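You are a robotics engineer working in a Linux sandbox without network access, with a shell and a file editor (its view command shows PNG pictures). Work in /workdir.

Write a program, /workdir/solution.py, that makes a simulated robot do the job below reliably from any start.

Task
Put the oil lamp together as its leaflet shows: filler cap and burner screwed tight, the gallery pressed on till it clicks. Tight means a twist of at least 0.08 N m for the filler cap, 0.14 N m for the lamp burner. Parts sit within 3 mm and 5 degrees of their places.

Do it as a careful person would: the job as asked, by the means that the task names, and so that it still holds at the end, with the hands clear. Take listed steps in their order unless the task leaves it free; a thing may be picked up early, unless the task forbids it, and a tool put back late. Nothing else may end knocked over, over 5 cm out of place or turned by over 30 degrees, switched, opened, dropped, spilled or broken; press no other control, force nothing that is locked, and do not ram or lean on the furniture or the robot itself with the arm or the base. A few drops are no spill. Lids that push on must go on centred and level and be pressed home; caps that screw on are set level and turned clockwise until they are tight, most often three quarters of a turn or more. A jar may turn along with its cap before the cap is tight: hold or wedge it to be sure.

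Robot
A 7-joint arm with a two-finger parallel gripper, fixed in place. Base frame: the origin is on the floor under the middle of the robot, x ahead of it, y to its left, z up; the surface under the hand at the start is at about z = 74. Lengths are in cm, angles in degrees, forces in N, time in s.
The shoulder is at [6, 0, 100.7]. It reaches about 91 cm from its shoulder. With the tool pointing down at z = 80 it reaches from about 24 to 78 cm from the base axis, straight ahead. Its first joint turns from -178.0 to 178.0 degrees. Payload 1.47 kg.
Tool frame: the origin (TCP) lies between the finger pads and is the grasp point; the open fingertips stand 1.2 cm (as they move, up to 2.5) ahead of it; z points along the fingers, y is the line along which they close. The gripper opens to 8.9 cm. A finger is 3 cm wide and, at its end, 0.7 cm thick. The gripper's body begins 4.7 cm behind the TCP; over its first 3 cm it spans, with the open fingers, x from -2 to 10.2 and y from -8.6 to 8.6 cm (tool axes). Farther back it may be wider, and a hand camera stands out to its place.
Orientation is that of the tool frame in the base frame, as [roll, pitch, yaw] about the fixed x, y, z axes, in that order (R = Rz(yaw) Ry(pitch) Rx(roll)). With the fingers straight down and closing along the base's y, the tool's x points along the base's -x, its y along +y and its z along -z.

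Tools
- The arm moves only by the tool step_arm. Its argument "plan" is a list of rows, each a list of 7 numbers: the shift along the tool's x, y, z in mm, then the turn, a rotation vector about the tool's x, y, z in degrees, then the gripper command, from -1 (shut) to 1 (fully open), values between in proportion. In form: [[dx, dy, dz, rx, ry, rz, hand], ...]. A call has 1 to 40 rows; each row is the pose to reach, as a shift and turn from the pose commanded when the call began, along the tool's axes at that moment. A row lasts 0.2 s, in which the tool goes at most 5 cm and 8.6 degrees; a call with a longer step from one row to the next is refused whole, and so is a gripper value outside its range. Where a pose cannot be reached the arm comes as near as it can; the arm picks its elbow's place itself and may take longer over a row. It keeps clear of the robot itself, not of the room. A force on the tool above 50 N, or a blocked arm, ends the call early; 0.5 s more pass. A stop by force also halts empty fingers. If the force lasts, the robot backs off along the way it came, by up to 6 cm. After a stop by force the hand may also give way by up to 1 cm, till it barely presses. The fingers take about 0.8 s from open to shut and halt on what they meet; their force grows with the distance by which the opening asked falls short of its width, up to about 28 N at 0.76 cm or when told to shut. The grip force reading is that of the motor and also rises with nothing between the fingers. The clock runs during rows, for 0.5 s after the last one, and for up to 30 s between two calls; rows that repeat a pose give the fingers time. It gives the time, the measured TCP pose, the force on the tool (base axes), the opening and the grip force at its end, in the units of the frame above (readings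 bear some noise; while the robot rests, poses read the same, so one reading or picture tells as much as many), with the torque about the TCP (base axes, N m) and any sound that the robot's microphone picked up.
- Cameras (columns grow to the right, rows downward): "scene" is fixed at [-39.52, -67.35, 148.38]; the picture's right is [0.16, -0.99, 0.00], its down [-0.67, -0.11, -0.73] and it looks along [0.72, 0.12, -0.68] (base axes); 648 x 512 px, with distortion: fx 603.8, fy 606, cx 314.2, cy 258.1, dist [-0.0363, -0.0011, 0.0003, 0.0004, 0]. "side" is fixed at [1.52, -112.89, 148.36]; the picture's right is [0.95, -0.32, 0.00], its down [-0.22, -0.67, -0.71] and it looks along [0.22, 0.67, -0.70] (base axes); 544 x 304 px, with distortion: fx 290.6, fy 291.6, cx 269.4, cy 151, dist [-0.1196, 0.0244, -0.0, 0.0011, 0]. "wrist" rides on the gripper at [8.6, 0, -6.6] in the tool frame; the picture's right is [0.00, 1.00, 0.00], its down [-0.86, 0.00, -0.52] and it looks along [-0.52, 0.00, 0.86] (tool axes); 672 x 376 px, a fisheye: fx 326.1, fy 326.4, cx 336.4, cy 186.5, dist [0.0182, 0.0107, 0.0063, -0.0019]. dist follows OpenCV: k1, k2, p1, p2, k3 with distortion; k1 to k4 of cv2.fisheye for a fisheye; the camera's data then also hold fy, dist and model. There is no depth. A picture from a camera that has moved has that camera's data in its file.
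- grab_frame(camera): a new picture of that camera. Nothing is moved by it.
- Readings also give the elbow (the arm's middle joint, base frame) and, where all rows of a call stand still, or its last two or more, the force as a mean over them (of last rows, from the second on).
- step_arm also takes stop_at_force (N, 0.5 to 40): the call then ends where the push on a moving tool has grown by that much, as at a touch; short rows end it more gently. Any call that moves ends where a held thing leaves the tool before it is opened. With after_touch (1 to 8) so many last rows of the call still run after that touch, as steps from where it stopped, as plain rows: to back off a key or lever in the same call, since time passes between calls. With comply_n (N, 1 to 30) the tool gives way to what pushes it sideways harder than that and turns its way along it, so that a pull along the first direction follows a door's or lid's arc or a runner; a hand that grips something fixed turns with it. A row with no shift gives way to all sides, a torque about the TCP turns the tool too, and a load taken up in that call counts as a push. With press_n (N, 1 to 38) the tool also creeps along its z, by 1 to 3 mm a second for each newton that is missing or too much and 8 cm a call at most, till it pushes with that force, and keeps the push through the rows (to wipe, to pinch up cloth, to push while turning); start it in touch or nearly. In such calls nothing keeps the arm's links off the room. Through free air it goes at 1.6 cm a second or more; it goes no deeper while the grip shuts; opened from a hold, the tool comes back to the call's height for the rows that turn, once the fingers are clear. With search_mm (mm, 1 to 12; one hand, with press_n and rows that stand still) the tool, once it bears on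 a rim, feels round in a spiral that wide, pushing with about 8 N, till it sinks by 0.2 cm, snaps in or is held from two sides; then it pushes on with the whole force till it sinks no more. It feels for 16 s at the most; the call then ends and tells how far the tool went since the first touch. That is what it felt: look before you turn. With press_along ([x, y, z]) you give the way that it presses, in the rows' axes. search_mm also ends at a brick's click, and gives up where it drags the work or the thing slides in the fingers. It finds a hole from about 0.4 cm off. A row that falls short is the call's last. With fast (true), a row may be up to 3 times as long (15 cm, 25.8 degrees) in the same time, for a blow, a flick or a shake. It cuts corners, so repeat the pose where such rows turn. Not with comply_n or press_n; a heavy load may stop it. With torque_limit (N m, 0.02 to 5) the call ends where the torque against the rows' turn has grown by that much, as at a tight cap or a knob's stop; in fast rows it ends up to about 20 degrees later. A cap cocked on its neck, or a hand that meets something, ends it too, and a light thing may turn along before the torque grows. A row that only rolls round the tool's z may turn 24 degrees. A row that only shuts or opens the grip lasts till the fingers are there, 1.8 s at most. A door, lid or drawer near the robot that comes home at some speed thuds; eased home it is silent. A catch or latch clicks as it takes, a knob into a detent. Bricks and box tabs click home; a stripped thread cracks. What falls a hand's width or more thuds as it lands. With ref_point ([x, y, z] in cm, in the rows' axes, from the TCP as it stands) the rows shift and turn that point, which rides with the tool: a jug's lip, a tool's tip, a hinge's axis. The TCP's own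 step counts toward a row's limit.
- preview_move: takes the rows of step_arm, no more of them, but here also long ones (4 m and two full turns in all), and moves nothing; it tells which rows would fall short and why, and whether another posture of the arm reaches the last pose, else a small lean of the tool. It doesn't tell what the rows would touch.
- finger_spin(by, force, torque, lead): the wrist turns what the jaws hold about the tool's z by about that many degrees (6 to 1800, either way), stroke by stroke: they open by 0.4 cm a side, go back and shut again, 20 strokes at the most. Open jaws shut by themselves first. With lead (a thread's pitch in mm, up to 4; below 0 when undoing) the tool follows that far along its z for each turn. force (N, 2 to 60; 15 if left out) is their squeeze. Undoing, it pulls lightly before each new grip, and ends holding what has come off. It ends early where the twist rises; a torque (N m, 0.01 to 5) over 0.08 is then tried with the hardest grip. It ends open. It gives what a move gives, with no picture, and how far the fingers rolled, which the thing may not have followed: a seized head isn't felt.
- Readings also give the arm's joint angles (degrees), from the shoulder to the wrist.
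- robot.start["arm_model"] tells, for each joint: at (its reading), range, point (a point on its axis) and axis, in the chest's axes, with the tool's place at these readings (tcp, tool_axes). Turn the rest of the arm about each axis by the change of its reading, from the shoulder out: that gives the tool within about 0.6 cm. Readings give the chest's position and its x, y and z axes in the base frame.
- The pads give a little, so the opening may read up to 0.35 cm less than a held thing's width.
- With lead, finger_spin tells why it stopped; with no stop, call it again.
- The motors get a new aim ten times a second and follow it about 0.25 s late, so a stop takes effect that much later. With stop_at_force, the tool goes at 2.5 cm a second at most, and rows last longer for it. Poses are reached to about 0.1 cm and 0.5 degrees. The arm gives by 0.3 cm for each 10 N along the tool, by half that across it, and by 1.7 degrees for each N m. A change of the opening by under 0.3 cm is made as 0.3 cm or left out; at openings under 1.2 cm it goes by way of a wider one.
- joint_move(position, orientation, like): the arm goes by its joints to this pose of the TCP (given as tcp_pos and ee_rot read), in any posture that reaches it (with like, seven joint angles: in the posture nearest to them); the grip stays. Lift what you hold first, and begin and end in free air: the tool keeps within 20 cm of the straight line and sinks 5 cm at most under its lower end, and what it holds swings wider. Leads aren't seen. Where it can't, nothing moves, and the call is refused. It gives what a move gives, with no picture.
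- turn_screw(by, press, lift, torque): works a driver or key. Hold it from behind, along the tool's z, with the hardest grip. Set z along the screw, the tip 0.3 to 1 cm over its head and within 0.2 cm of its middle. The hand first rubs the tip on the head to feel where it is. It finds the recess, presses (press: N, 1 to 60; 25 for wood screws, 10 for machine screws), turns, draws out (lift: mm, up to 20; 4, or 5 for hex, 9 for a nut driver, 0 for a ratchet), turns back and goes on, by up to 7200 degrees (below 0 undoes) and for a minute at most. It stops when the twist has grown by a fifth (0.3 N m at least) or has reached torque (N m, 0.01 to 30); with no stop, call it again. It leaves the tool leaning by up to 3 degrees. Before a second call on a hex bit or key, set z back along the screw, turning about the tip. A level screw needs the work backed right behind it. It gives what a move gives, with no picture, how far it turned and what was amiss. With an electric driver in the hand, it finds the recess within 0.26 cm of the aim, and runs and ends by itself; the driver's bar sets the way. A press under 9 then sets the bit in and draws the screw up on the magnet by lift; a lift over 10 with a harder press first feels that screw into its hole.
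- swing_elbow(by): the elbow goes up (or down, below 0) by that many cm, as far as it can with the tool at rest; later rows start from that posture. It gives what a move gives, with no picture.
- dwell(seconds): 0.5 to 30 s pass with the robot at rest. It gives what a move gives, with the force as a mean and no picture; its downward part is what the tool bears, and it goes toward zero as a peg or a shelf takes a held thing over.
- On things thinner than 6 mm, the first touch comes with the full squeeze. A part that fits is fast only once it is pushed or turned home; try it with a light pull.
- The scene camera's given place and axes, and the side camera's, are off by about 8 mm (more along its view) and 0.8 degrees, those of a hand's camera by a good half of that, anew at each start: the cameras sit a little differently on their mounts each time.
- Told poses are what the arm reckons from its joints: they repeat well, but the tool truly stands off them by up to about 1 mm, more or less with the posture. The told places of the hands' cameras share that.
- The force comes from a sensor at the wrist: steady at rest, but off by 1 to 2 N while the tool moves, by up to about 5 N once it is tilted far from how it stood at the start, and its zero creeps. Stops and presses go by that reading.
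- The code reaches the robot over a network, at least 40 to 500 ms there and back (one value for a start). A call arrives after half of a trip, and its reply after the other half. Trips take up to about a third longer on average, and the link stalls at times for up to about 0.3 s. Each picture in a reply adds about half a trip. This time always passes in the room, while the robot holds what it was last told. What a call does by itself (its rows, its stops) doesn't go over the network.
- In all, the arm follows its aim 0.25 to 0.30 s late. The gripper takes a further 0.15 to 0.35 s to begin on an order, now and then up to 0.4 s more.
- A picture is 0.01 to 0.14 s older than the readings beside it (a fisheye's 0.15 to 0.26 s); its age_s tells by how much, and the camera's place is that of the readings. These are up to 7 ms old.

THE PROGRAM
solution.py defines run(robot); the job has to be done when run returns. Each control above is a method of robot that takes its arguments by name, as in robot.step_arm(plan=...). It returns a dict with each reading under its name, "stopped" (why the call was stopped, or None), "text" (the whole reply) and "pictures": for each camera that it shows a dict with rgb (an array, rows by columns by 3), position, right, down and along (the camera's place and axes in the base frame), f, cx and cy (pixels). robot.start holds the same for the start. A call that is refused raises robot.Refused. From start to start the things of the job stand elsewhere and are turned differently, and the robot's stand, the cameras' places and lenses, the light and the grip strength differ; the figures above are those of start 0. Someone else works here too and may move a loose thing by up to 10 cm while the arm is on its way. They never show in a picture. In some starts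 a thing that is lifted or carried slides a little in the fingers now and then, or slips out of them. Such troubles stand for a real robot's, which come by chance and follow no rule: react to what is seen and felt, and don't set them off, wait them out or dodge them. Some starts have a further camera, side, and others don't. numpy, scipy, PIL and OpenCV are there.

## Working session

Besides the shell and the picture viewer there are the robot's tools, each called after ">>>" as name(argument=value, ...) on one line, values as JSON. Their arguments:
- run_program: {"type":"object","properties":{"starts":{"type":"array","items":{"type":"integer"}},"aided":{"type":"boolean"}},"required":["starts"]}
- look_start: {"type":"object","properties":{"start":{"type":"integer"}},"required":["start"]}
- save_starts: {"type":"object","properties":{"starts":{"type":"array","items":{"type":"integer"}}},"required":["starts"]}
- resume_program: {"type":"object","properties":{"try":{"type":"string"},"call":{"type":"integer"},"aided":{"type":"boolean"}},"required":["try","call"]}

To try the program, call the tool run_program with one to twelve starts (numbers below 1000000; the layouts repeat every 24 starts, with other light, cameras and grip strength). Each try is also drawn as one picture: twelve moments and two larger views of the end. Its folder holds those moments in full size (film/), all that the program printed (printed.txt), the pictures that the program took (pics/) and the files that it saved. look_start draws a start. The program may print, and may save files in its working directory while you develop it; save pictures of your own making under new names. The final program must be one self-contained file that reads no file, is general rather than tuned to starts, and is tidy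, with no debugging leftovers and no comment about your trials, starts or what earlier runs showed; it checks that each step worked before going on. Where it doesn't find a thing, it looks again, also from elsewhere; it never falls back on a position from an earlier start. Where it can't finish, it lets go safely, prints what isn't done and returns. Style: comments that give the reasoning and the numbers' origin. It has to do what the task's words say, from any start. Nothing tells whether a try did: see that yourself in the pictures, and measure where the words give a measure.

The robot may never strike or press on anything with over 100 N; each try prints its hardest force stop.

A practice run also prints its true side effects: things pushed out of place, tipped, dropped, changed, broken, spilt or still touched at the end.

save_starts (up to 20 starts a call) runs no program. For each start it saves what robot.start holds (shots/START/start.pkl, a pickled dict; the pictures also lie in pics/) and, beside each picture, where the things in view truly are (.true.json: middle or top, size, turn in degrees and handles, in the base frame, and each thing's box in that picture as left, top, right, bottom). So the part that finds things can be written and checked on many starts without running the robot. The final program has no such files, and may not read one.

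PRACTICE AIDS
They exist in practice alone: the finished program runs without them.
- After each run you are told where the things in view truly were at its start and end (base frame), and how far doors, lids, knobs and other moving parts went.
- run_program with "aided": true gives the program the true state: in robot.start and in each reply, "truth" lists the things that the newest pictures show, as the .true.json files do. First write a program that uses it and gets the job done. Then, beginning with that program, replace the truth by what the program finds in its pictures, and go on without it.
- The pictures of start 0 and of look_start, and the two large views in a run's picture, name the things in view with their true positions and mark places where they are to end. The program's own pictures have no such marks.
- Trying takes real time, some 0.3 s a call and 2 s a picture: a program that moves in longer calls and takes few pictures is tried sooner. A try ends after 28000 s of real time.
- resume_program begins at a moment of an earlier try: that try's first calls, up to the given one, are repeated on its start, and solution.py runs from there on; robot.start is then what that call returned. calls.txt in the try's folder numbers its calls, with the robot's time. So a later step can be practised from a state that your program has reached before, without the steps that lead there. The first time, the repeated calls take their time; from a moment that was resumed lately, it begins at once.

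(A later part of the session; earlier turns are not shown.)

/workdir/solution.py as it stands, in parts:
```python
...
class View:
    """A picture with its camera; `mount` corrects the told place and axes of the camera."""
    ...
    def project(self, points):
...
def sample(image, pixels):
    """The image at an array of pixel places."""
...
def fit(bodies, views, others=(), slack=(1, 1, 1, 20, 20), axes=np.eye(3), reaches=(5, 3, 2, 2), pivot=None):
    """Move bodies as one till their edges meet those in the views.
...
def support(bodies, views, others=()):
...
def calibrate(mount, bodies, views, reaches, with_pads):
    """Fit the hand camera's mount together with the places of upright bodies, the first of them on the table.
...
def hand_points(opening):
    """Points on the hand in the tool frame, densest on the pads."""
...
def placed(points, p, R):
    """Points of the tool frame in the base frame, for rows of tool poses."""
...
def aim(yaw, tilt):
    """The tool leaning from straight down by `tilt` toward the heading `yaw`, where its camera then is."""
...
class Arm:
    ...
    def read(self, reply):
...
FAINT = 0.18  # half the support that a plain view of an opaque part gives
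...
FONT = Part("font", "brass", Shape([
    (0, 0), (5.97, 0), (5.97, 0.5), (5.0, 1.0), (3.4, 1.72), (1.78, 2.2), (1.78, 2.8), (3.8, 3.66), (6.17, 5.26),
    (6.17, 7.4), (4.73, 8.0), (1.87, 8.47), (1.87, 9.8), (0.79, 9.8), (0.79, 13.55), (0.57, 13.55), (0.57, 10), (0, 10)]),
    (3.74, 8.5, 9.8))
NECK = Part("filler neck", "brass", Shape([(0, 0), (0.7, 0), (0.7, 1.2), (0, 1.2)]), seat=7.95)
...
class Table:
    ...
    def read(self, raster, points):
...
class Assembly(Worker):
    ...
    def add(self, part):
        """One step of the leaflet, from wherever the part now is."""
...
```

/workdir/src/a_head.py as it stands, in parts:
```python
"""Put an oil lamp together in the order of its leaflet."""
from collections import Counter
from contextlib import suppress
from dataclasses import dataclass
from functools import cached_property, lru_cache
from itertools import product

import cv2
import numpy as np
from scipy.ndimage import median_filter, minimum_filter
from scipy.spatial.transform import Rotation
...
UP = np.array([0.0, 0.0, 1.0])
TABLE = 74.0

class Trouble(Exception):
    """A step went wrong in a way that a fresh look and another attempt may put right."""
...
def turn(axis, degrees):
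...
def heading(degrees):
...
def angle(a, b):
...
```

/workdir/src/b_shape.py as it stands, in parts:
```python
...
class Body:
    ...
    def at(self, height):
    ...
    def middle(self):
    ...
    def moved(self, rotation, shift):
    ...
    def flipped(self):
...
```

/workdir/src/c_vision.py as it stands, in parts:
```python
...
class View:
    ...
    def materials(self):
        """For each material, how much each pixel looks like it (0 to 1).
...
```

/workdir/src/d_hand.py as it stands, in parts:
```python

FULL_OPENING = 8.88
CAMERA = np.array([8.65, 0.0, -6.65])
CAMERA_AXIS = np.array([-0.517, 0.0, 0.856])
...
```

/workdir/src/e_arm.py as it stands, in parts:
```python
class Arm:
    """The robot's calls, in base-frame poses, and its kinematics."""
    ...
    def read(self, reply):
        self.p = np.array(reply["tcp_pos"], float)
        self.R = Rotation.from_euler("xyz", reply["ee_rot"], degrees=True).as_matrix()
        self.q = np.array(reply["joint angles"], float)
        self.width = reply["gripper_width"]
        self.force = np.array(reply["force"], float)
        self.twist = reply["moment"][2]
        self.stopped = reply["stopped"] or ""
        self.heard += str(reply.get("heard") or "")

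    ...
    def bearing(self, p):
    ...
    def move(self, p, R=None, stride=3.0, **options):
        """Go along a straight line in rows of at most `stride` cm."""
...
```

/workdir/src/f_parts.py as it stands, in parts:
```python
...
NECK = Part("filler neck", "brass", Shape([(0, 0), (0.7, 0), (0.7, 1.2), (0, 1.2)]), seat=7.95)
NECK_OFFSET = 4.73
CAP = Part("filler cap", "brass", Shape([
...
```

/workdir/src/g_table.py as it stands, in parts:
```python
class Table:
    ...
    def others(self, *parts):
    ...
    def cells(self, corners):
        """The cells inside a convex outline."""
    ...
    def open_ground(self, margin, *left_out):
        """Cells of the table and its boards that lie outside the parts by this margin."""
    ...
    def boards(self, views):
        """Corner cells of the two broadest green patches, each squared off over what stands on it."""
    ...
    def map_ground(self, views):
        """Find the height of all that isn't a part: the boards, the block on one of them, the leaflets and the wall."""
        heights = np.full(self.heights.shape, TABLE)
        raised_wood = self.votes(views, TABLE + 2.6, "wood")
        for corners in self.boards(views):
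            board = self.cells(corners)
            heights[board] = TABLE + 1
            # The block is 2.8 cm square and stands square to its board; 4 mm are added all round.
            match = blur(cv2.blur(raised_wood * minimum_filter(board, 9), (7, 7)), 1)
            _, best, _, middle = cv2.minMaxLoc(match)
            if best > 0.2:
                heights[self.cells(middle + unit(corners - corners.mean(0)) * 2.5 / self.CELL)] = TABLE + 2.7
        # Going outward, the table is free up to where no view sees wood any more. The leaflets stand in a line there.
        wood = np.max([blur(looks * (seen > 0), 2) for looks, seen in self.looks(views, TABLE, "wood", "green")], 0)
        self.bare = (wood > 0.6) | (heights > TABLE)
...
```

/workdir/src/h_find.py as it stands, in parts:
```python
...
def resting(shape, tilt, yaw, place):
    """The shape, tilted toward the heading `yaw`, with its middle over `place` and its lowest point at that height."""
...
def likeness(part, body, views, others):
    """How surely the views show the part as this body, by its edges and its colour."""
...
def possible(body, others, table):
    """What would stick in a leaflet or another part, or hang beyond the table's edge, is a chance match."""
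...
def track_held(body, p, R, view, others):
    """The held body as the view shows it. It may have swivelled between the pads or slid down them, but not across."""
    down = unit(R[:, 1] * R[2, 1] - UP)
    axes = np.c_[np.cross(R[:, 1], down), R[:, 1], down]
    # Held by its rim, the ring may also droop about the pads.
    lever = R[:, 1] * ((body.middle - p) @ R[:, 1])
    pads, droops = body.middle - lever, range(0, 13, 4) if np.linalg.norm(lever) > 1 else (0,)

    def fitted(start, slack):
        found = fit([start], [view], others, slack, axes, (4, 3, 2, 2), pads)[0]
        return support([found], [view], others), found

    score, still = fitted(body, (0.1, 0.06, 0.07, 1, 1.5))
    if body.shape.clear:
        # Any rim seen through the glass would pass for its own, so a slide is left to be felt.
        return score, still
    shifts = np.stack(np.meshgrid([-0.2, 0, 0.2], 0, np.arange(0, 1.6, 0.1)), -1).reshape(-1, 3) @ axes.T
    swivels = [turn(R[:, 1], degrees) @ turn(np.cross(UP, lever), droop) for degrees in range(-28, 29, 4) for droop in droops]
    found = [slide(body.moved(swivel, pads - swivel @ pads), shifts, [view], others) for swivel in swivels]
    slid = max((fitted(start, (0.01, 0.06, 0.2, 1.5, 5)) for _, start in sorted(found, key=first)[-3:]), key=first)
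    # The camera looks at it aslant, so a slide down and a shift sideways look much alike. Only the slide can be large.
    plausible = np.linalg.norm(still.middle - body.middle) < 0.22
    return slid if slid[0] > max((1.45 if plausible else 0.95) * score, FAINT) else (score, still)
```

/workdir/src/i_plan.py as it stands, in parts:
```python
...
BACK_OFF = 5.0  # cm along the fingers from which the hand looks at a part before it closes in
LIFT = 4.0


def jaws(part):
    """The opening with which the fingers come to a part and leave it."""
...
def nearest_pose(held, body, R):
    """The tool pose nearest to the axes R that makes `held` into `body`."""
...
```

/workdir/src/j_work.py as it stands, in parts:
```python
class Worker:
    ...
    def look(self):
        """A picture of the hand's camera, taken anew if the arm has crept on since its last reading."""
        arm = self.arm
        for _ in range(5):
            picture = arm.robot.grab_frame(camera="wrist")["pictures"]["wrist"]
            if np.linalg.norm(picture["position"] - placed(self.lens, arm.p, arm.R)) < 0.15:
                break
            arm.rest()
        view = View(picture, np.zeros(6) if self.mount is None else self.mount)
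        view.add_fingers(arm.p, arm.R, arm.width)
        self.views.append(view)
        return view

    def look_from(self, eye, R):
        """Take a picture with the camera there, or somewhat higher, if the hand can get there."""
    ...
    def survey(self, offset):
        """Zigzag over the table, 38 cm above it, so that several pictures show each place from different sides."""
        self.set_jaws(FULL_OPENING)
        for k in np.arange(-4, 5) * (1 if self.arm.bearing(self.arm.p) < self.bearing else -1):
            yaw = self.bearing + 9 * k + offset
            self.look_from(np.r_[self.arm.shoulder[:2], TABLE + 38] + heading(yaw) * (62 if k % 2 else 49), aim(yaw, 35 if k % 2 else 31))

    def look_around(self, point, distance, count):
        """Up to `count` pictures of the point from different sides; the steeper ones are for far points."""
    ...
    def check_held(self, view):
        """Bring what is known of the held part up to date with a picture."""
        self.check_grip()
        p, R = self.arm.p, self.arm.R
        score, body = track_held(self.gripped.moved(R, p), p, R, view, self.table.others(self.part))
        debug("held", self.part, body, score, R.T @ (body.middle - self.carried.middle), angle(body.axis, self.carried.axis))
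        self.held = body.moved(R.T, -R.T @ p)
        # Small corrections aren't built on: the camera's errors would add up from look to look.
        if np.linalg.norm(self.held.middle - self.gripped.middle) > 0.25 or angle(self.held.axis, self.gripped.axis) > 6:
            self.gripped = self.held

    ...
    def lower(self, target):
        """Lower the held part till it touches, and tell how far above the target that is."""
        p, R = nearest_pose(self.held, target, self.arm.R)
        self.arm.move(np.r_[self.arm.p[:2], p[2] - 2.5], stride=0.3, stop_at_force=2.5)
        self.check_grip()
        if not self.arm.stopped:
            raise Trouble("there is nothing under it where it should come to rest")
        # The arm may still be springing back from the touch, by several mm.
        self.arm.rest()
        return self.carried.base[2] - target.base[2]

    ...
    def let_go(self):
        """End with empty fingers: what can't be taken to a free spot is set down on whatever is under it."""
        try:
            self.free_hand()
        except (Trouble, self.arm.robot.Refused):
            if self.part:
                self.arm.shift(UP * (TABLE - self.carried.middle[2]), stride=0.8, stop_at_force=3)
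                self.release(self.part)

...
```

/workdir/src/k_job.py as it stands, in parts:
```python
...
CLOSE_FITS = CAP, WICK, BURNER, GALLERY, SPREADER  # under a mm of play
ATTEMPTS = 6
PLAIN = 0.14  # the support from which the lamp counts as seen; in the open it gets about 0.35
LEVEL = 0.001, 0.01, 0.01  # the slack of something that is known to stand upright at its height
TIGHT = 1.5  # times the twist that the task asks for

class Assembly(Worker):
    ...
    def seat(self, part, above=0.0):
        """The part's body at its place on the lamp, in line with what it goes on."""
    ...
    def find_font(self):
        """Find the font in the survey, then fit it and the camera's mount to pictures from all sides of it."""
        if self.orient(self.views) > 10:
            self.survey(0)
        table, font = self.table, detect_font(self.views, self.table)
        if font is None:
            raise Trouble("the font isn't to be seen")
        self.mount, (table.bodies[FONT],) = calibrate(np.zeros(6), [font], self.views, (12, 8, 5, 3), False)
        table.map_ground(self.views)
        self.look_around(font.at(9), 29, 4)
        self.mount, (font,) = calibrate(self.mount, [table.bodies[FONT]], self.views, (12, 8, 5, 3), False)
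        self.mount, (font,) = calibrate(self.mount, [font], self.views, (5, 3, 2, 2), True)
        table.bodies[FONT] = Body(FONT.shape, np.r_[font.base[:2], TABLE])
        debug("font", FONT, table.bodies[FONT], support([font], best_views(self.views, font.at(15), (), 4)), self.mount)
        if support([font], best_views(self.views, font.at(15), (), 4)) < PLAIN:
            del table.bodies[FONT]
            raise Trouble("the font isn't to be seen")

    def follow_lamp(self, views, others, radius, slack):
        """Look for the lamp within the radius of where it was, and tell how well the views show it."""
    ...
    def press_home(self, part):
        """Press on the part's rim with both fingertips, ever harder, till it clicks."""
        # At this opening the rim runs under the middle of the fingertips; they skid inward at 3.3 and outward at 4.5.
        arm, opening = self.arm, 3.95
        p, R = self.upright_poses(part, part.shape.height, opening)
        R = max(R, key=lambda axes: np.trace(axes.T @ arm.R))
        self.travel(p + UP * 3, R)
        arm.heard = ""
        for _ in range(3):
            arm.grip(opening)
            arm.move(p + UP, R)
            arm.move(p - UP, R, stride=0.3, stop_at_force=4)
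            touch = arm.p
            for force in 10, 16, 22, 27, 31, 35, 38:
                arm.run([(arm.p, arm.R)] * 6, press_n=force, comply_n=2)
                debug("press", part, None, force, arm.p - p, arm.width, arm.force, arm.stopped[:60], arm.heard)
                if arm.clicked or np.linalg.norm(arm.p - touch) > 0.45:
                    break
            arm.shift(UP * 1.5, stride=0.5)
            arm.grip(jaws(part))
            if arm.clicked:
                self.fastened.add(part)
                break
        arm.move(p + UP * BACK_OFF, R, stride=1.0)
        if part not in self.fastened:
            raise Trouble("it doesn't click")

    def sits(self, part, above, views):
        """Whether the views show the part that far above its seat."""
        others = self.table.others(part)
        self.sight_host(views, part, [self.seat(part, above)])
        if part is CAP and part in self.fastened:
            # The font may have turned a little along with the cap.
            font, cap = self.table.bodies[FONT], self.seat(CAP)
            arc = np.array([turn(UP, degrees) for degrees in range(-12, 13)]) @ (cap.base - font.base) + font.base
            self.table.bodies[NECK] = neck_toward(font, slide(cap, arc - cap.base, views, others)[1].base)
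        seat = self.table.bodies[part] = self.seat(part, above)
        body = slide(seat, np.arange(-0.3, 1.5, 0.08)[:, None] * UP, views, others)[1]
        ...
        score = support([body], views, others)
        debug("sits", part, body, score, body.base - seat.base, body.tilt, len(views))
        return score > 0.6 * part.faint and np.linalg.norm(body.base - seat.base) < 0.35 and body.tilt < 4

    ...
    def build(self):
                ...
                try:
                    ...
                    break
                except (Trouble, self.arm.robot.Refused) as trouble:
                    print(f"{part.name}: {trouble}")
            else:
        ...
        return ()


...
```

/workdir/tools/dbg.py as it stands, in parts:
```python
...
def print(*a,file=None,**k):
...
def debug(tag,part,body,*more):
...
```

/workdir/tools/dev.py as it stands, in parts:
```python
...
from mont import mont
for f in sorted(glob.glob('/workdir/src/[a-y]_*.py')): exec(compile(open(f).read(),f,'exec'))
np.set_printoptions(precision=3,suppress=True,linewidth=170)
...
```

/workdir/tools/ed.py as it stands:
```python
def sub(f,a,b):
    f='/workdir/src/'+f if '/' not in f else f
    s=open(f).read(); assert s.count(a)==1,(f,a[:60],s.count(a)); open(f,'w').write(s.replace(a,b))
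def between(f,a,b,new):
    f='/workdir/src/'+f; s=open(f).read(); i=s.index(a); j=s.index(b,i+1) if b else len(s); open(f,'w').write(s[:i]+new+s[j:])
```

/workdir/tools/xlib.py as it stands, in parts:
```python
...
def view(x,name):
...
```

```bash
cd /workdir; cat > tools/build.py <<'E'
import glob,re,sys
s=''.join(open(f).read() for f in sorted(glob.glob('/workdir/src/[a-y]_*.py')))
if not sys.argv[1:]: s=re.sub(r'(?m)^ *(if .*: )?debug\(.*\n','',s); assert 'debug' not in s
for f in sys.argv[1:]: s+='\n'+open(f).read()
open('/workdir/solution.py','w').write(s)
compile(s,'solution.py','exec')
E
python3 tools/build.py; wc solution.py; python3 -m pyflakes solution.py 2>&1 | head; awk 'length>125{print FILENAME":"FNR":"length}' solution.py | wc -l; cat src/h_find.py | sed -n 1,151p; sed -n 31,80p src/c_vision.py; sed -n 1,8p src/c_vision.py; sed -n 129,144p src/b_shape.py
```

```text
 1791 12354 95234 solution.py
python3.13: No module named pyflakes
14


def best_views(views, point, others, count):
    """The nearest views that have the point in plain sight, but for what is right at it."""
    others = [body for body in others if body.distance(point) > 1]
    good = [v for v in views if v.shows(v.project(point), 12) and not v.hidden(point[None], others)[0]]
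    return sorted(good, key=lambda v: v.pixel_size(point))[:count]


def resting(shape, tilt, yaw, place):
    """The shape, tilted toward the heading `yaw`, with its middle over `place` and its lowest point at that height."""
    axis = turn(heading(yaw + 90), tilt) @ UP
    low = (shape.outline[:, 1] * axis[2] - shape.outline[:, 0] * np.hypot(*axis[:2])).min()
    return Body(shape, place - axis * [1, 1, 0] * shape.height / 2 - UP * low, axis)


def glass_support(body, views, others):
    """Glass has faint edges all round, where a chance match has one strong line: its weakest quarter counts most."""
    totals, counts = np.zeros(4), np.full(4, 5.0)
    for view in views:
        points, pixels, normals = view.outline(body, others)
        offsets = points - body.middle
        quarter = 2 * (offsets @ body.axis > 0) + (offsets @ np.cross(body.axis, body.middle - view.eye) > 0)
        totals += np.bincount(quarter, np.minimum(view.agreement(pixels, normals), 0.35), 4)
        counts += np.bincount(quarter, minlength=4)
    return np.sort(totals / counts) @ [0.6, 0.4, 0.2, 0]


def likeness(part, body, views, others):
    """How surely the views show the part as this body, by its edges and its colour."""
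    looks, points = [0.0], body.skin(part.shape.bound / 3)
    for view in views:
        pixels = view.project(points)
        material = view.materials[part.material] + part.shape.clear * view.materials["green"]
        looks += list(sample(material, pixels[view.shows(pixels) & ~view.hidden(points, others)]))
    if part.shape.clear:
        return glass_support(body, views, others) * min(1, np.mean(looks) / 0.5) ** 2
    # Hollows, glints and mirrored things take up to two thirds of a part.
    return support([body], views, others) * min(1, np.mean(looks) / 0.33)


def open_end_down(cap, views):
    """The cap, turned end for end if its darker end isn't the open one: its outline hardly tells them apart."""
    def darkness(body):
        rim, hole = (placed(spun(np.tile([r, 0.0], (12, 1)), np.arange(12) * np.pi / 6), body.base, body.frame)
                     for r in (0.93, 0.4))
        return sum(np.log(sample(v.image[..., 0], v.project(rim)).mean() / sample(v.image[..., 0], v.project(hole)).mean()) - 0.08
                   for v in views if angle(v.eye - body.base, -body.axis) < 68)

    return max(cap, cap.flipped(), key=darkness)


def possible(body, others, table):
    """What would stick in a leaflet or another part, or hang beyond the table's edge, is a chance match."""
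    # The chimney is drawn solid, and only on the lamp does one part stand inside another.
    sticks = nearest(body.skin(0.7), [other for other in others if not other.shape.clear]) < -0.5
    nested = body.middle[2] < TABLE + 8 and any(np.linalg.norm(body.middle - other.middle) < 1.2 for other in others)
    return not sticks and not nested and table.headroom(body.middle[None]) > -1 and table.read(table.top, body.middle)


def refine(part, body, views, table, reaches=(3, 2, 2)):
    """The body fitted to the views, with its likeness."""
    others = table.others(part)
    views = best_views(views, body.middle, others, 6)
    # One view doesn't tell height from distance, so it only touches up what is known.
    aside, up, swivel = (1, 1, 20) if len(views) > 1 else (0.1, 0.005, 1.5)
    body = fit([body], views, others, (aside, aside, up, swivel, swivel), reaches=reaches)[0]
    if part is CAP and len(views) > 1:
        body = open_end_down(body, views)
    level, yaw, low = table.level_under(body), azimuth(body.axis), body.skin(1.0)[:, 2].min()
    levels = [level] if level else [height for height in (TABLE, TABLE + 1) if abs(height - low) < 0.7]
    # Near a board's edge it may lean or rest. The free fit of a small part easily follows chance edges, so that counts less.
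    found = [] if level else [(0.85 if levels and part.shape.bound < 3 else 1, body)]
    tilt = min(part.shape.rests, key=lambda rest: abs(rest - body.tilt))
    axes, slack = np.c_[UP, heading(yaw + 90), heading(yaw)], (0.005, aside, aside, swivel, 1 if tilt % 180 else 0.01)
    for level in levels:
        found.append((1, fit([resting(part.shape, tilt, yaw, np.r_[body.middle[:2], level])], views, others, slack, axes, reaches)[0]))
    return max(((weight * possible(body, others, table) * likeness(part, body, views, others), body) for weight, body in found), key=first)


def grid(radius, view, point, levels=(0,)):
    """Level shifts up to the radius, fine enough not to step over an edge that the view shows at the point."""
    ticks = np.linspace(-radius, radius, 2 * int(radius / view.pixel_size(point) / 2.5) + 3)
    return np.stack(np.meshgrid(ticks, ticks, levels), -1).reshape(-1, 3)


def slide(body, shifts, views, others):
    """The body at the best of the shifts, with its score."""
    scores = scan([body], shifts, views, others)
    return scores.max(), body.moved(np.eye(3), shifts[scores.argmax()])


def search(part, places, radius, tilts, views, table, levels=(0, 0.5, 1)):
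    """The likeliest body of the part, with its likeness: near any of the places, at any of the tilts and levels."""
    shape, others, found = part.shape, table.others(part), {tilt: [] for tilt in tilts}
    for x, y in {tuple(place[:2]) for place in places}:
        place = np.array([x, y, TABLE + levels[0]])
        seen_by = best_views(views, place + UP * 2, others, 4)
        for tilt in tilts if len(seen_by) > 1 else ():
            shifts = grid(radius, seen_by[-1], place, np.subtract(levels, levels[0]))
            for yaw in np.linspace(0, 360, int(np.sin(np.radians(tilt)) * (16 + 3 * shape.bound)) + 1, endpoint=False):
                found[tilt].append(slide(resting(shape, tilt, yaw, place), shifts, seen_by, others))
    # Squat outlines match more easily by chance, so each tilt has its own best ones fitted.
    starts = [body for entries in found.values() for _, body in sorted(entries, key=first)[-max(3, 8 // len(tilts)):]]
    return max((refine(part, body, views, table) for body in starts), key=first, default=(0.0, None))


def colour_places(part, views, table):
    """Where on the open ground the part's colour suggests that it stands, and where that it lies, the likeliest first."""
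    shape, ground = part.shape, table.open_ground(0, part)
    high, low = (table.votes(views, TABLE + height, part.material) * ground
                 for height in (1 + 0.7 * shape.height, 0.5 + min(shape.radius, shape.height / 2)))
    return (table.peaks(np.maximum(high, low), shape.covers, shape.radius + 1.6),
            table.peaks(low, lambda radii: radii < 0.8 * shape.bound, 1.5 * shape.bound + 1))


def detect(part, views, table):
    """The likeliest body of the part on the open ground, with its likeness. Its colour tells where to try its outline."""
    shape, (standing, lying) = part.shape, colour_places(part, views, table)
    radius = 0.6 + 0.3 * shape.bound
    # Glass takes on the colour of what is behind it, so for it the ground is gone over tile by tile.
    tiles = table.points[::15, ::15][table.open_ground(0, part)[::15, ::15]]
    best = search(part, *((tiles, 3.0) if shape.clear else (standing[:12], radius)), {0}, views, table, (0, 1))
    if best[0] < 1.8 * part.faint or shape.bound < 3:
        best = max(best, search(part, [*standing[:3], *lying[:6]], radius, part.tilts, views, table), key=first)
    return best


def detect_font(views, table):
    """The font's body, under one of the largest patches of brass at the height of its belly."""
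    places = table.peaks(table.votes(views, TABLE + 6, "brass"), FONT.shape.covers, 12)[:3] + UP * TABLE
    found = [slide(Body(FONT.shape, place), grid(4, views[0], place), best_views(views, place + UP * 7, (), 5), ())[1]
             for place in places]
    return max(found, key=lambda body: likeness(FONT, body, views, ()), default=None)


def neck_toward(font, point):
    return Body(NECK.shape, font.at(NECK.seat) + NECK_OFFSET * heading(azimuth(point - font.base)))


def detect_neck(font, views):
    """The filler neck's body: a stub somewhere on a circle round the font's axis, bare or under the cap."""
    stubs = [Body(part.shape, font.at(part.seat + part.travel / 2) + NECK_OFFSET * heading(yaw))
             for part in (NECK, CAP) for yaw in np.arange(0, 360, 2.5)]
    views = best_views(views, font.at(15), (), 6)
    stub = max(stubs, key=lambda body: support([body], views, [font]))
    stub = fit([stub], views, [font], (0.2, 0.2, 0.02 if stub.shape is NECK.shape else 0.2, 0.01, 0.01), reaches=(2, 2))[0]
    debug("neck", None, None, stub.shape is NECK.shape, support([stub], views, [font]))
    return neck_toward(font, stub.base)



    def project(self, points):
        x, y, z = np.moveaxis((points - self.eye) @ self.axes.T, -1, 0)
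        k = self.lens["dist"]
        if self.lens["model"] == "fisheye":
            r = np.sqrt(x * x + y * y) + 1e-9
            theta = np.minimum(np.arctan2(r, z), 1.5)
            t = theta * theta
            scale = theta * (1 + t * (k[0] + t * (k[1] + t * (k[2] + t * k[3])))) / r
        else:
            z = np.maximum(z, 1e-3)
            t = np.minimum((x * x + y * y) / (z * z), 2.0)
            scale = (1 + t * (k[0] + t * k[1])) / z
        return np.stack([self.lens["f"] * x * scale + self.lens["cx"], self.lens["fy"] * y * scale + self.lens["cy"]], -1)

    def block(self, points):
        """Ignore the pixels that a convex thing with these points covers."""
        cv2.fillConvexPoly(self.blocked, cv2.convexHull(np.round(self.project(points)).astype(np.int32)), 1)

    def shows(self, pixels, border=4):
        rows, columns = self.blocked.shape
        u, v = pixels[..., 0], pixels[..., 1]
        inside = (u > border) & (u < columns - border) & (v > border) & (v < rows - border)
        return inside & (self.blocked[np.clip(v, 0, rows - 1).astype(int), np.clip(u, 0, columns - 1).astype(int)] == 0)

    def pixel_size(self, point):
        return np.linalg.norm(point - self.eye) / self.lens["f"]

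    @cached_property
    def materials(self):
        """For each material, how much each pixel looks like it (0 to 1).

        Colour ratios don't change with the exposure; the table's wood serves as the colour chart.
        """
        logs = np.log(self.image + 12)
        red, blue, level = logs[..., 0] - logs[..., 1], logs[..., 2] - logs[..., 1], logs[..., 1].copy()
        wooden = (np.abs(red - 0.3) < 0.12) & (np.abs(blue + 0.55) < 0.27) & (level > 3.8)
        if wooden.mean() > 0.05:
            red -= np.median(red[wooden]) - 0.3
        level -= np.median(level[wooden] if wooden.mean() > 0.05 else level)

        def above(x, limit, width):
            return np.clip((x - limit) / width + 0.5, 0, 1)

        lit, brass = above(level, -1.05, 0.3), above(-blue, 0.92, 0.2) * above(red, 0.0, 0.1)
        return {"brass": brass, "dark": 1 - lit, "green": above(-red, 0.03, 0.06) * lit * above(blue, -0.6, 0.2),
                "wood": above(red, 0.21, 0.05) * (1 - brass) * lit,
                "pale": above(red, -0.06, 0.06) * above(-red, -0.22, 0.04) * above(blue, -0.42, 0.1) * lit}

    @cached_property


# Shadows and highlights change the brightness alone, so a change of hue counts more.
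HUE_WEIGHT = 2.45
# A change from one pixel to the next, as a share of the light there, that wood grain doesn't reach.
FAINT_EDGE = 0.1



    def skin(self, gap):
        return self.shape.skin(gap) @ self.frame.T + self.base

    def local(self, points):
        return (points - self.base) @ self.frame

    def distance(self, points):
        return self.shape.distance(self.local(points))

    def hides(self, points, eye):
        return self.shape.hides(self.local(points), self.local(eye))

    def edges(self, eye, gap):
        points, tangents = self.shape.edges(self.local(eye), gap)
        return points @ self.frame.T + self.base, tangents @ self.frame.T
```

```bash
cd /workdir; python3 - <<'E'
import glob,re
for part in ('cap','burner'):
    out=[]
    for f in sorted(glob.glob('/workdir/runs/04[67]*/log.txt')):
        L=open(f).read().split('\n'); s=[l for l in L if f'stroke {part}' in l]
        i=L.index(s[-1]); out.append(L[i-1].split()[3])
    print(part,*out)
E
grep -h "heard" runs/04[67]*/log.txt | grep -v press | sort | uniq -c; grep -h "press gallery" runs/04[67]*/log.txt | grep snap | awk '{print $5}' | sort -n | uniq -c
```

```text
cap 0.12 0.15 0.13 0.12 0.14 0.14 0.12 0.12 0.12 0.14 0.12 0.13 0.13 0.13 0.12 0.14 0.13 0.12 0.12 0.13 0.13 0.13 0.14 0.12
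burner 0.23 0.22 0.28 0.24 0.21 0.24 0.25 0.23 0.23 0.21 0.23 0.26 0.22 0.26 0.23 0.23 0.22 0.25 0.23 0.25 0.23 0.22 0.25 0.23
     24       heard snap
      2       heard thud
     11 22
     11 27
      2 31
```

```bash
cd /workdir; awk 'length>125{print FNR": "$0}' solution.py; python3 - <<'E'
import ast,collections,re
s=open('/workdir/solution.py').read(); t=ast.parse(s)
words=collections.Counter(re.findall(r'\w+',s))
defs=set()
for n in ast.walk(t):
    if isinstance(n,(ast.FunctionDef,ast.ClassDef)): defs.add(n.name)
    if isinstance(n,ast.alias): defs.add(n.asname or n.name)
    if isinstance(n,ast.Attribute) and isinstance(n.ctx,ast.Store): defs.add(n.attr)
for n in t.body:
    if isinstance(n,ast.Assign):
        for x in ast.walk(n.targets[0]):
            if isinstance(x,ast.Name): defs.add(x.id)
print('once:',[d for d in defs if words[d]<2])
loads={n.attr for n in ast.walk(t) if isinstance(n,ast.Attribute) and isinstance(n.ctx,ast.Load)}
print('attr never read:',{n.attr for n in ast.walk(t) if isinstance(n,ast.Attribute) and isinstance(n.ctx,ast.Store)}-loads)
for f in ast.walk(t):
    if isinstance(f,ast.FunctionDef):
        st={x.id for x in ast.walk(f) if isinstance(x,ast.Name) and isinstance(x.ctx,ast.Store)}|{a.arg for a in f.args.args}
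        ld={x.id for x in ast.walk(f) if isinstance(x,ast.Name) and isinstance(x.ctx,ast.Load)}
        if st-ld-{'_','self'}: print(f.name,st-ld-{'_','self'})
E
```

```text
88:         solid = np.zeros([int(size / self.CELL) for size in (self.height + 2 * self.HALO, self.radius + self.HALO)], np.uint8)
607:         """Go by the joints to a pose and its posture; if that is refused or risky, feel along the same way in straight pieces."""
812:         ground = self.open_ground(1, part) & self.bare & (minimum_filter(self.heights, 3) == -minimum_filter(-self.heights, 3))
888:         return sum(np.log(sample(v.image[..., 0], v.project(rim)).mean() / sample(v.image[..., 0], v.project(hole)).mean()) - 0.08
918:         found.append((1, fit([resting(part.shape, tilt, yaw, np.r_[body.middle[:2], level])], views, others, slack, axes, reaches)[0]))
919:     return max(((weight * possible(body, others, table) * likeness(part, body, views, others), body) for weight, body in found), key=first)
1009:     swivels = [turn(R[:, 1], degrees) @ turn(np.cross(UP, lever), droop) for degrees in range(-28, 29, 4) for droop in droops]
1034:     way_in = np.concatenate([hand_points(width + 0.7)] + [hand_points(jaws(part)) - UP * back for back in (1.5, 3, BACK_OFF)])
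1036:     for pitch, x, y, depth in product(range(-150, 151, 10), np.arange(-3, 4) * 0.4, asides, (0, 0.2, 0.4, 0.6, 0.8, 1.1, 1.7)):
1157:         self.lens = (robot.start["pictures"]["wrist"]["position"] - self.arm.p) @ self.arm.R  # the camera's told place on the hand
1235:             self.look_from(np.r_[self.arm.shoulder[:2], TABLE + 38] + heading(yaw) * (62 if k % 2 else 49), aim(yaw, 35 if k % 2 else 31))
1475:         beyond = max(np.linalg.norm((table.bodies[part].base - arm.shoulder)[:2]) - reach for part, reach in ((FONT, 68.5), (NECK, 69.5)))
1478:         spots = [font.moved(np.eye(3), -max(3.5, beyond + 0.5) * heading(arm.bearing(font.base) + yaw)) for yaw in (0, 15, -15, 30, -30)]
1586:         """Measure the held part against the lamp in one picture, so that the camera's errors cancel, and set it over its seat."""
once: ['median_filter']
attr never read: {'force'}
check_held {'score'}
lower {'R'}
```

```bash
cd /workdir; export OMP_NUM_THREADS=1 OPENBLAS_NUM_THREADS=1; cp -r src /tmp/src_047
cat > /tmp/e1.py <<'E'
exec(open('/workdir/tools/ed.py').read())
sub('a_head.py','"""Put an oil lamp together in the order of its leaflet."""','''"""Put an oil lamp together in the order of its leaflet.

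All its parts are turned shapes, so each is found by fitting its outline to the edges in pictures of the hand's camera.
A part is taken so that it can be put on, measured in the fingers against the lamp, and lowered by feel. The cap and
the burner are then screwed to a measured twist, and the gallery is pressed till it is heard to click.
Each step is checked; after any trouble the table is surveyed afresh and the step is taken up from what is seen.

Lengths are in cm, angles in degrees, forces in N. A tool pose is its place p and its axes R, in the base frame.
"""''')
sub('a_head.py','from scipy.ndimage import median_filter, minimum_filter','from scipy.ndimage import maximum_filter, minimum_filter')
sub('a_head.py','TABLE = 74.0','TABLE = 74.0  # the height of its top')
sub('b_shape.py','''        solid = np.zeros([int(size / self.CELL) for size in (self.height + 2 * self.HALO, self.radius + self.HALO)], np.uint8)
''','''        extent = self.height + 2 * self.HALO, self.radius + self.HALO
        solid = np.zeros([int(size / self.CELL) for size in extent], np.uint8)
''')
sub('e_arm.py','"""Go by the joints to a pose and its posture; if that is refused or risky, feel along the same way in straight pieces."""','"""Go by the joints to a pose and its posture; if that is refused or risky, feel the way in straight pieces."""')
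sub('e_arm.py','''        self.force = np.array(reply["force"], float)
''','')
sub('g_table.py','''        ground = self.open_ground(1, part) & self.bare & (minimum_filter(self.heights, 3) == -minimum_filter(-self.heights, 3))
''','''        level = minimum_filter(self.heights, 3) == maximum_filter(self.heights, 3)
        ground = self.open_ground(1, part) & self.bare & level
''')
sub('g_table.py','''        for corners in self.boards(views):
            board = self.cells(corners)
''','''        boards = self.boards(views)
        if not boards:
            raise Trouble("the boards aren't to be seen")
        for corners in boards:
            board = self.cells(corners)
''')
between('h_find.py','    def darkness(body):','    return max(cap, cap.flipped()','''    def brightness(body, radius, view):
        ring = placed(radius * heading(np.arange(0, 360, 30)), body.base, body.frame)
        return np.log(sample(view.image[..., 0], view.project(ring)).mean())

    def darkness(body):
        # The rim against the middle. The closed end may show a little of that too, which is allowed for.
        facing = [view for view in views if angle(view.eye - body.base, -body.axis) < 68]
        return sum(brightness(body, 0.93, view) - brightness(body, 0.4, view) - 0.08 for view in facing)

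''')
sub('h_find.py','''        found.append((1, fit([resting(part.shape, tilt, yaw, np.r_[body.middle[:2], level])], views, others, slack, axes, reaches)[0]))
    return max(((weight * possible(body, others, table) * likeness(part, body, views, others), body) for weight, body in found), key=first)
''','''        start = resting(part.shape, tilt, yaw, np.r_[body.middle[:2], level])
        found.append((1, fit([start], views, others, slack, axes, reaches)[0]))
    return max(((weight * possible(body, others, table) * likeness(part, body, views, others), body)
                for weight, body in found), key=first)
''')
sub('h_find.py','''    swivels = [turn(R[:, 1], degrees) @ turn(np.cross(UP, lever), droop) for degrees in range(-28, 29, 4) for droop in droops]
''','''    swivels = [turn(R[:, 1], degrees) @ turn(np.cross(UP, lever), droop)
               for degrees, droop in product(range(-28, 29, 4), droops)]
''')
sub('h_find.py','''        return score, still
''','''        return still
''')
sub('h_find.py','return slid if slid[0] > max((1.45 if plausible else 0.95) * score, FAINT) else (score, still)','return slid[1] if slid[0] > max((1.45 if plausible else 0.95) * score, FAINT) else still')
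sub('j_work.py','score, body = track_held(','body = track_held(')
sub('j_work.py','debug("held", self.part, body, score,','debug("held", self.part, body, support([body], [view], self.table.others(self.part)),')
sub('i_plan.py','''    way_in = np.concatenate([hand_points(width + 0.7)] + [hand_points(jaws(part)) - UP * back for back in (1.5, 3, BACK_OFF)])
    found = []
    for pitch, x, y, depth in product(range(-150, 151, 10), np.arange(-3, 4) * 0.4, asides, (0, 0.2, 0.4, 0.6, 0.8, 1.1, 1.7)):
''','''    way_in = np.concatenate([hand_points(width + 0.7),
                             *(hand_points(jaws(part)) - UP * back for back in (1.5, 3, BACK_OFF))])
    depths, found = (0, 0.2, 0.4, 0.6, 0.8, 1.1, 1.7), []
    for pitch, x, y, depth in product(range(-150, 151, 10), np.arange(-3, 4) * 0.4, asides, depths):
''')
sub('j_work.py','''        self.lens = (robot.start["pictures"]["wrist"]["position"] - self.arm.p) @ self.arm.R  # the camera's told place on the hand
        self.mount = None  # how it sits off that place
''','''        eye = robot.start["pictures"]["wrist"]["position"]
        self.lens = (eye - self.arm.p) @ self.arm.R  # the told place of the hand's camera, in the tool frame
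        self.mount = np.zeros(6)  # how the camera sits off that place and its told axes
''')
sub('j_work.py','view = View(picture, np.zeros(6) if self.mount is None else self.mount)','view = View(picture, self.mount)')
sub('j_work.py','''            yaw = self.bearing + 9 * k + offset
            self.look_from(np.r_[self.arm.shoulder[:2], TABLE + 38] + heading(yaw) * (62 if k % 2 else 49), aim(yaw, 35 if k % 2 else 31))
''','''            yaw, (out, tilt) = self.bearing + 9 * k + offset, (62, 35) if k % 2 else (49, 31)
            self.look_from(np.r_[self.arm.shoulder[:2], TABLE + 38] + heading(yaw) * out, aim(yaw, tilt))
''')
sub('j_work.py','''        p, R = nearest_pose(self.held, target, self.arm.R)
        self.arm.move(np.r_[self.arm.p[:2], p[2] - 2.5]''','''        p = nearest_pose(self.held, target, self.arm.R)[0]
        self.arm.move(np.r_[self.arm.p[:2], p[2] - 2.5]''')
sub('k_job.py','''        beyond = max(np.linalg.norm((table.bodies[part].base - arm.shoulder)[:2]) - reach for part, reach in ((FONT, 68.5), (NECK, 69.5)))
''','''        beyond = max(np.linalg.norm((table.bodies[part].base - arm.shoulder)[:2]) - reach
                     for part, reach in ((FONT, 68.5), (NECK, 69.5)))
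''')
sub('k_job.py','''        spots = [font.moved(np.eye(3), -max(3.5, beyond + 0.5) * heading(arm.bearing(font.base) + yaw)) for yaw in (0, 15, -15, 30, -30)]
''','''        shifts = -max(3.5, beyond + 0.5) * heading(arm.bearing(font.base) + np.array([0, 15, -15, 30, -30]))
        spots = [font.moved(np.eye(3), shift) for shift in shifts]
''')
sub('k_job.py','"""Measure the held part against the lamp in one picture, so that the camera\'s errors cancel, and set it over its seat."""','"""Set the held part over its seat. It and the lamp are measured in one picture, so the camera\'s errors cancel."""')
sub('k_job.py','''        self.mount, (table.bodies[FONT],) = calibrate(np.zeros(6), [font], self.views, (12, 8, 5, 3), False)
        table.map_ground(self.views)
        self.look_around(font.at(9), 29, 4)
        self.mount, (font,) = calibrate(self.mount, [table.bodies[FONT]], self.views, (12, 8, 5, 3), False)
''','''        self.mount, (font,) = calibrate(self.mount, [font], self.views, (12, 8, 5, 3), False)
        table.map_ground(self.views)
        table.bodies[FONT] = font
        self.look_around(font.at(9), 29, 4)
        self.mount, (font,) = calibrate(self.mount, [font], self.views, (12, 8, 5, 3), False)
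''')
sub('k_job.py','''            del table.bodies[FONT]
            raise Trouble("the font isn't to be seen")
''','''            del table.bodies[FONT]
            self.mount = np.zeros(6)
            raise Trouble("the font isn't to be seen")
''')
sub('k_job.py','''        # At this opening the rim runs under the middle of the fingertips; they skid inward at 3.3 and outward at 4.5.
''','''        # The rim is 4.6 to 5.1 across and a fingertip 0.7 thick: at this opening the rim runs under the tips' middles.
''')
sub('k_job.py','''                except (Trouble, self.arm.robot.Refused) as trouble:
''','''                # A ValueError comes from a fit that the pictures gave nothing to go on.
                except (Trouble, ValueError, self.arm.robot.Refused) as trouble:
''')
sub('j_work.py','except (Trouble, self.arm.robot.Refused):','except (Trouble, ValueError, self.arm.robot.Refused):')
E
python3 /tmp/e1.py; cat >> tools/dbg.py <<'E'
_read=Arm.read
def read(s,reply): _read(s,reply); s.force=np.array(reply['force'],float)
Arm.read=read
E
python3 tools/build.py; awk 'length>125{print FNR": "$0}' solution.py; grep -n "#" solution.py | sed -E 's/^([0-9]+):.*# /\1 /' | cut -c1-150
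```

```text
23 the height of its top
90 The tilts at which it can rest on level ground: on a wide side of its hull.
95 A table of the signed distance to the part, over radius and height.
128 Each side of the outline sweeps a cone, which a ray meets at the roots of a quadratic.
146 A rim shows where one of its two faces turns away, or where it is a sharp crease.
154 A wall's contour lies where the line of sight grazes it.
209 Shadows and highlights change the brightness alone, so a change of hue counts more.
211 A change from one pixel to the next, as a share of the light there, that wood grain doesn't reach.
349 Neighbouring edge points err alike, so all together count as no more than 40 that are good to a pixel.
425 The pads show the same in every view, so they mustn't count anew each time.
509 whether it has run into something, so that the table may not be as it was seen
574 The arm is straight with its elbow joint at 23 degrees and folded at 160; near both it moves badly.
576 With the wrist straight, two joints line up: the tool wavers and the elbow swings about.
643 The arm is still settling when the call returns, and a picture is a quarter of a second old.
648 half the support that a plain view of an opaque part gives
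658 width, lowest and highest point of the wall that the fingers take
659 where its underside first comes to a tight passage
660 where its underside ends
661 the last of its way, which takes screwing or pressing
662 N m that count as tight, if it screws on
663 what it goes on or into
664 whether its two ends are alike
677 The outlines are measured in close pictures of the hand's camera; they are good to about 0.2 mm.
728 how far it is to the table's nearer end
731 tool poses at which the present step has gone wrong
797 The block is 2.8 cm square and stands square to its board; 4 mm are added all round.
802 Going outward, the table is free up to where no view sees wood any more. The leaflets stand in a line there.
810 The leaflets lean back by 27 degrees; 23 and a cm of margin are assumed.
813 Past the table's ends there may be a wall. The ends are taken as straight, and 1.5 cm nearer than they are seen.
828 A leaning hand takes up 25 cm.
891 Hollows, glints and mirrored things take up to two thirds of a part.
902 The rim against the middle. The closed end may show a little of that too, which is allowed for.
911 The chimney is drawn solid, and only on the lamp does one part stand inside another.
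921 One view doesn't tell height from distance, so it only touches up what is known.
928 Near a board's edge it may lean or rest. The free fit of a small part easily follows chance edges, so that counts less.
961 Squat outlines match more easily by chance, so each tilt has its own best ones fitted.
979 Glass takes on the colour of what is behind it, so for it the ground is gone over tile by tile.
1013 Held by its rim, the ring may also droop about the pads.
1023 Any rim seen through the glass would pass for its own, so a slide is left to be felt.
1030 The camera looks at it aslant, so a slide down and a shift sideways look much alike. Only the slide can be large.
1036 cm along the fingers from which the hand looks at a part before it closes in
1050 The ring is too wide for the jaws, so they pinch its rim.
1058 The pads touch it along a line, which counts for less where it runs close to their edges.
1062 At a pitch below zero the camera is under the hand, where it sees less of the lamp.
1094 What has gone wrong once is tried with the fingers turned another way.
1115 Holds of one pitch are much alike to the arm, so two of each are enough.
1133 The fingertips reach 3 mm past its axis.
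1147 High up the arm doesn't reach so far out. Where it can, it keeps the posture that it has below.
1161 Close to either end the way may be as tight as that end is. Else it is to have 2.5 cm, at a pinch 1 cm.
1177 the told place of the hand's camera, in the tool frame
1178 how the camera sits off that place and its told axes
1179 pictures since anything last moved
1180 the part in the fingers, and its body in the tool frame
1181 that body as it was when taken, or when it last slid
1182 of the middle of the work
1185 The first raster may cut a board off.
1295 The pads have centred it between them and squared it to their faces.
1340 Small corrections aren't built on: the camera's errors would add up from look to look.
1361 The arm may still be springing back from the touch, by several mm.
1386 Upright is best; some holds only allow it to be laid down much as it was found.
1407 Where to try next, in mm along and across the camera's line of sight, when a part lands on a rim.
1410 under a mm of play
1412 the support from which the lamp counts as seen; in the open it gets about 0.35
1413 the slack of something that is known to stand upright at its height
1414 times the twist that the task asks for
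1422 what is together so far
1423 what has got tight or has clicked
1424 the part that was last brought over the lamp, and so may be on it
1479 It may have been moved by 10 cm.
1481 If the shade has been left askew on it, that hides most of it.
1496 With upright fingers over the lamp the arm is straight at 71 cm. The font is to stay within 5 cm of its place.
1536 The tall ones first, so that they are known when the hand comes down for the low ones.
1550 A fair match may be another part of that colour, which then matches better.
1577 Taken lying, the chimney droops and the spreader's head hides its stem: the camera can't tell how they lean.
1579 Under a pitch of -20 degrees the camera looks level at the lamp, and can't tell near from far.
1582 Failing that, it is set down as nearly upright as the hand can turn it, or at least in the open.
1584 A squat part tips at about 45 degrees, so it may be let go short of how it is to rest.
1585 That keeps the hand off the table.
1615 The held part hides some of the lamp. Once the shade is down over the chimney, too little is left to go by.
1632 Each look at the lamp starts afresh, so that the errors of one point of view don't add up.
1638 It can't rest higher than on the rim, so it has slid down the fingers by that much.
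1642 Feeling round for the hole takes 8 N, which only a part that hangs straight from the fingers bears.
1645 It is in, but rubs: let the hand give way sideways.
1649 Held off its axis, as the ring is, it tips in the fingers by some degrees when it bears on its seat.
1652 The chimney has too much play to jam: if it is halfway in, it is home and has slid in the fingers.
1655 Giving way sideways, the hand doesn't drag the lamp along by a part that sticks.
1688 The fingertips stay clear of what is under the wall they take, or they would turn it back.
1703 A stop by torque backs the hand off and so loosens the thread again: the last degrees are
1704 turned in small steps, pressing the font down so that it doesn't turn along.
1726 The rim is 4.6 to 5.1 across and a fingertip 0.7 thick: at this opening the rim runs under the tips' middles.
1755 The font may have turned a little along with the cap.
1787 It has to hold with the hand well clear.
1805 A ValueError comes from a fit that the pictures gave nothing to go on.
```

```bash
cd /workdir; export OMP_NUM_THREADS=1 OPENBLAS_NUM_THREADS=1
cat > /tmp/e1.py <<'E'
exec(open('/workdir/tools/ed.py').read())
sub('d_hand.py','''FULL_OPENING = 8.88
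''','''# The hand's sizes come from the robot's description and from pictures of it. They serve to plan ways and
# to tell the fingers from the room; a picture itself always brings its camera's exact data.
FULL_OPENING = 8.88
''')
sub('c_vision.py','''        Colour ratios don't change with the exposure; the table's wood serves as the colour chart.
''','''        Colour ratios don't change with the exposure; the table's wood serves as the colour chart.
        Red and blue are logs of their ratios to green. Each limit lies between those of two materials.
''')
sub('i_plan.py','''LIFT = 4.0
''','''LIFT = 4.0  # cm that take a part clear of the boards, and the burner off its block
''')
sub('f_parts.py','NECK_OFFSET = 4.73','NECK_OFFSET = 4.73  # from the font\'s axis')
sub('k_job.py','ATTEMPTS = 6','ATTEMPTS = 6  # for each step, so that a part may slip or be moved more than once')
sub('k_job.py','TIGHT = 1.5  # times the twist that the task asks for','TIGHT = 1.5  # times the twist that the task asks for, as a margin for the wrist sensor\'s noise')
sub('k_job.py','''            for force in 10, 16, 22, 27, 31, 35, 38:
''','''            # A push fit takes 5 to 35 N. Going further than its travel allows means that the fingers skid off.
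            for force in 10, 16, 22, 27, 31, 35, 38:
''')
sub('k_job.py','''        return score > 0.6 * part.faint and np.linalg.norm''','''        # The task allows 3 mm and 5 degrees. A part that has missed its place rests on a rim, 7 mm higher or more.
        return score > 0.6 * part.faint and np.linalg.norm''')
E
python3 /tmp/e1.py; python3 tools/build.py; awk 'length>125{print FNR": "$0}' solution.py; python3 -c "
import importlib.util as u; s=u.spec_from_file_location('s','solution.py'); m=u.module_from_spec(s); import sys; sys.modules['s']=m; s.loader.exec_module(m); print([(p.name,round(p.meets-p.seat,2)) for p in m.LEAFLET_ORDER])"; grep -n -i -E "open\(|pickle|truth|debug|trial" solution.py; cp solution.py /tmp/final_v1.py; md5sum solution.py
```

```text
[('filler cap', 0.95), ('wick', 3.75), ('burner', 3.88), ('shade ring', 3.21), ('gallery', 2.71), ('flame spreader', 1.55), ('chimney', 1.5), ('shade', 1.03), ('dust cover', 0.72)]
7091f80e3c9f19a96a9559c21fbab8bb  solution.py
```

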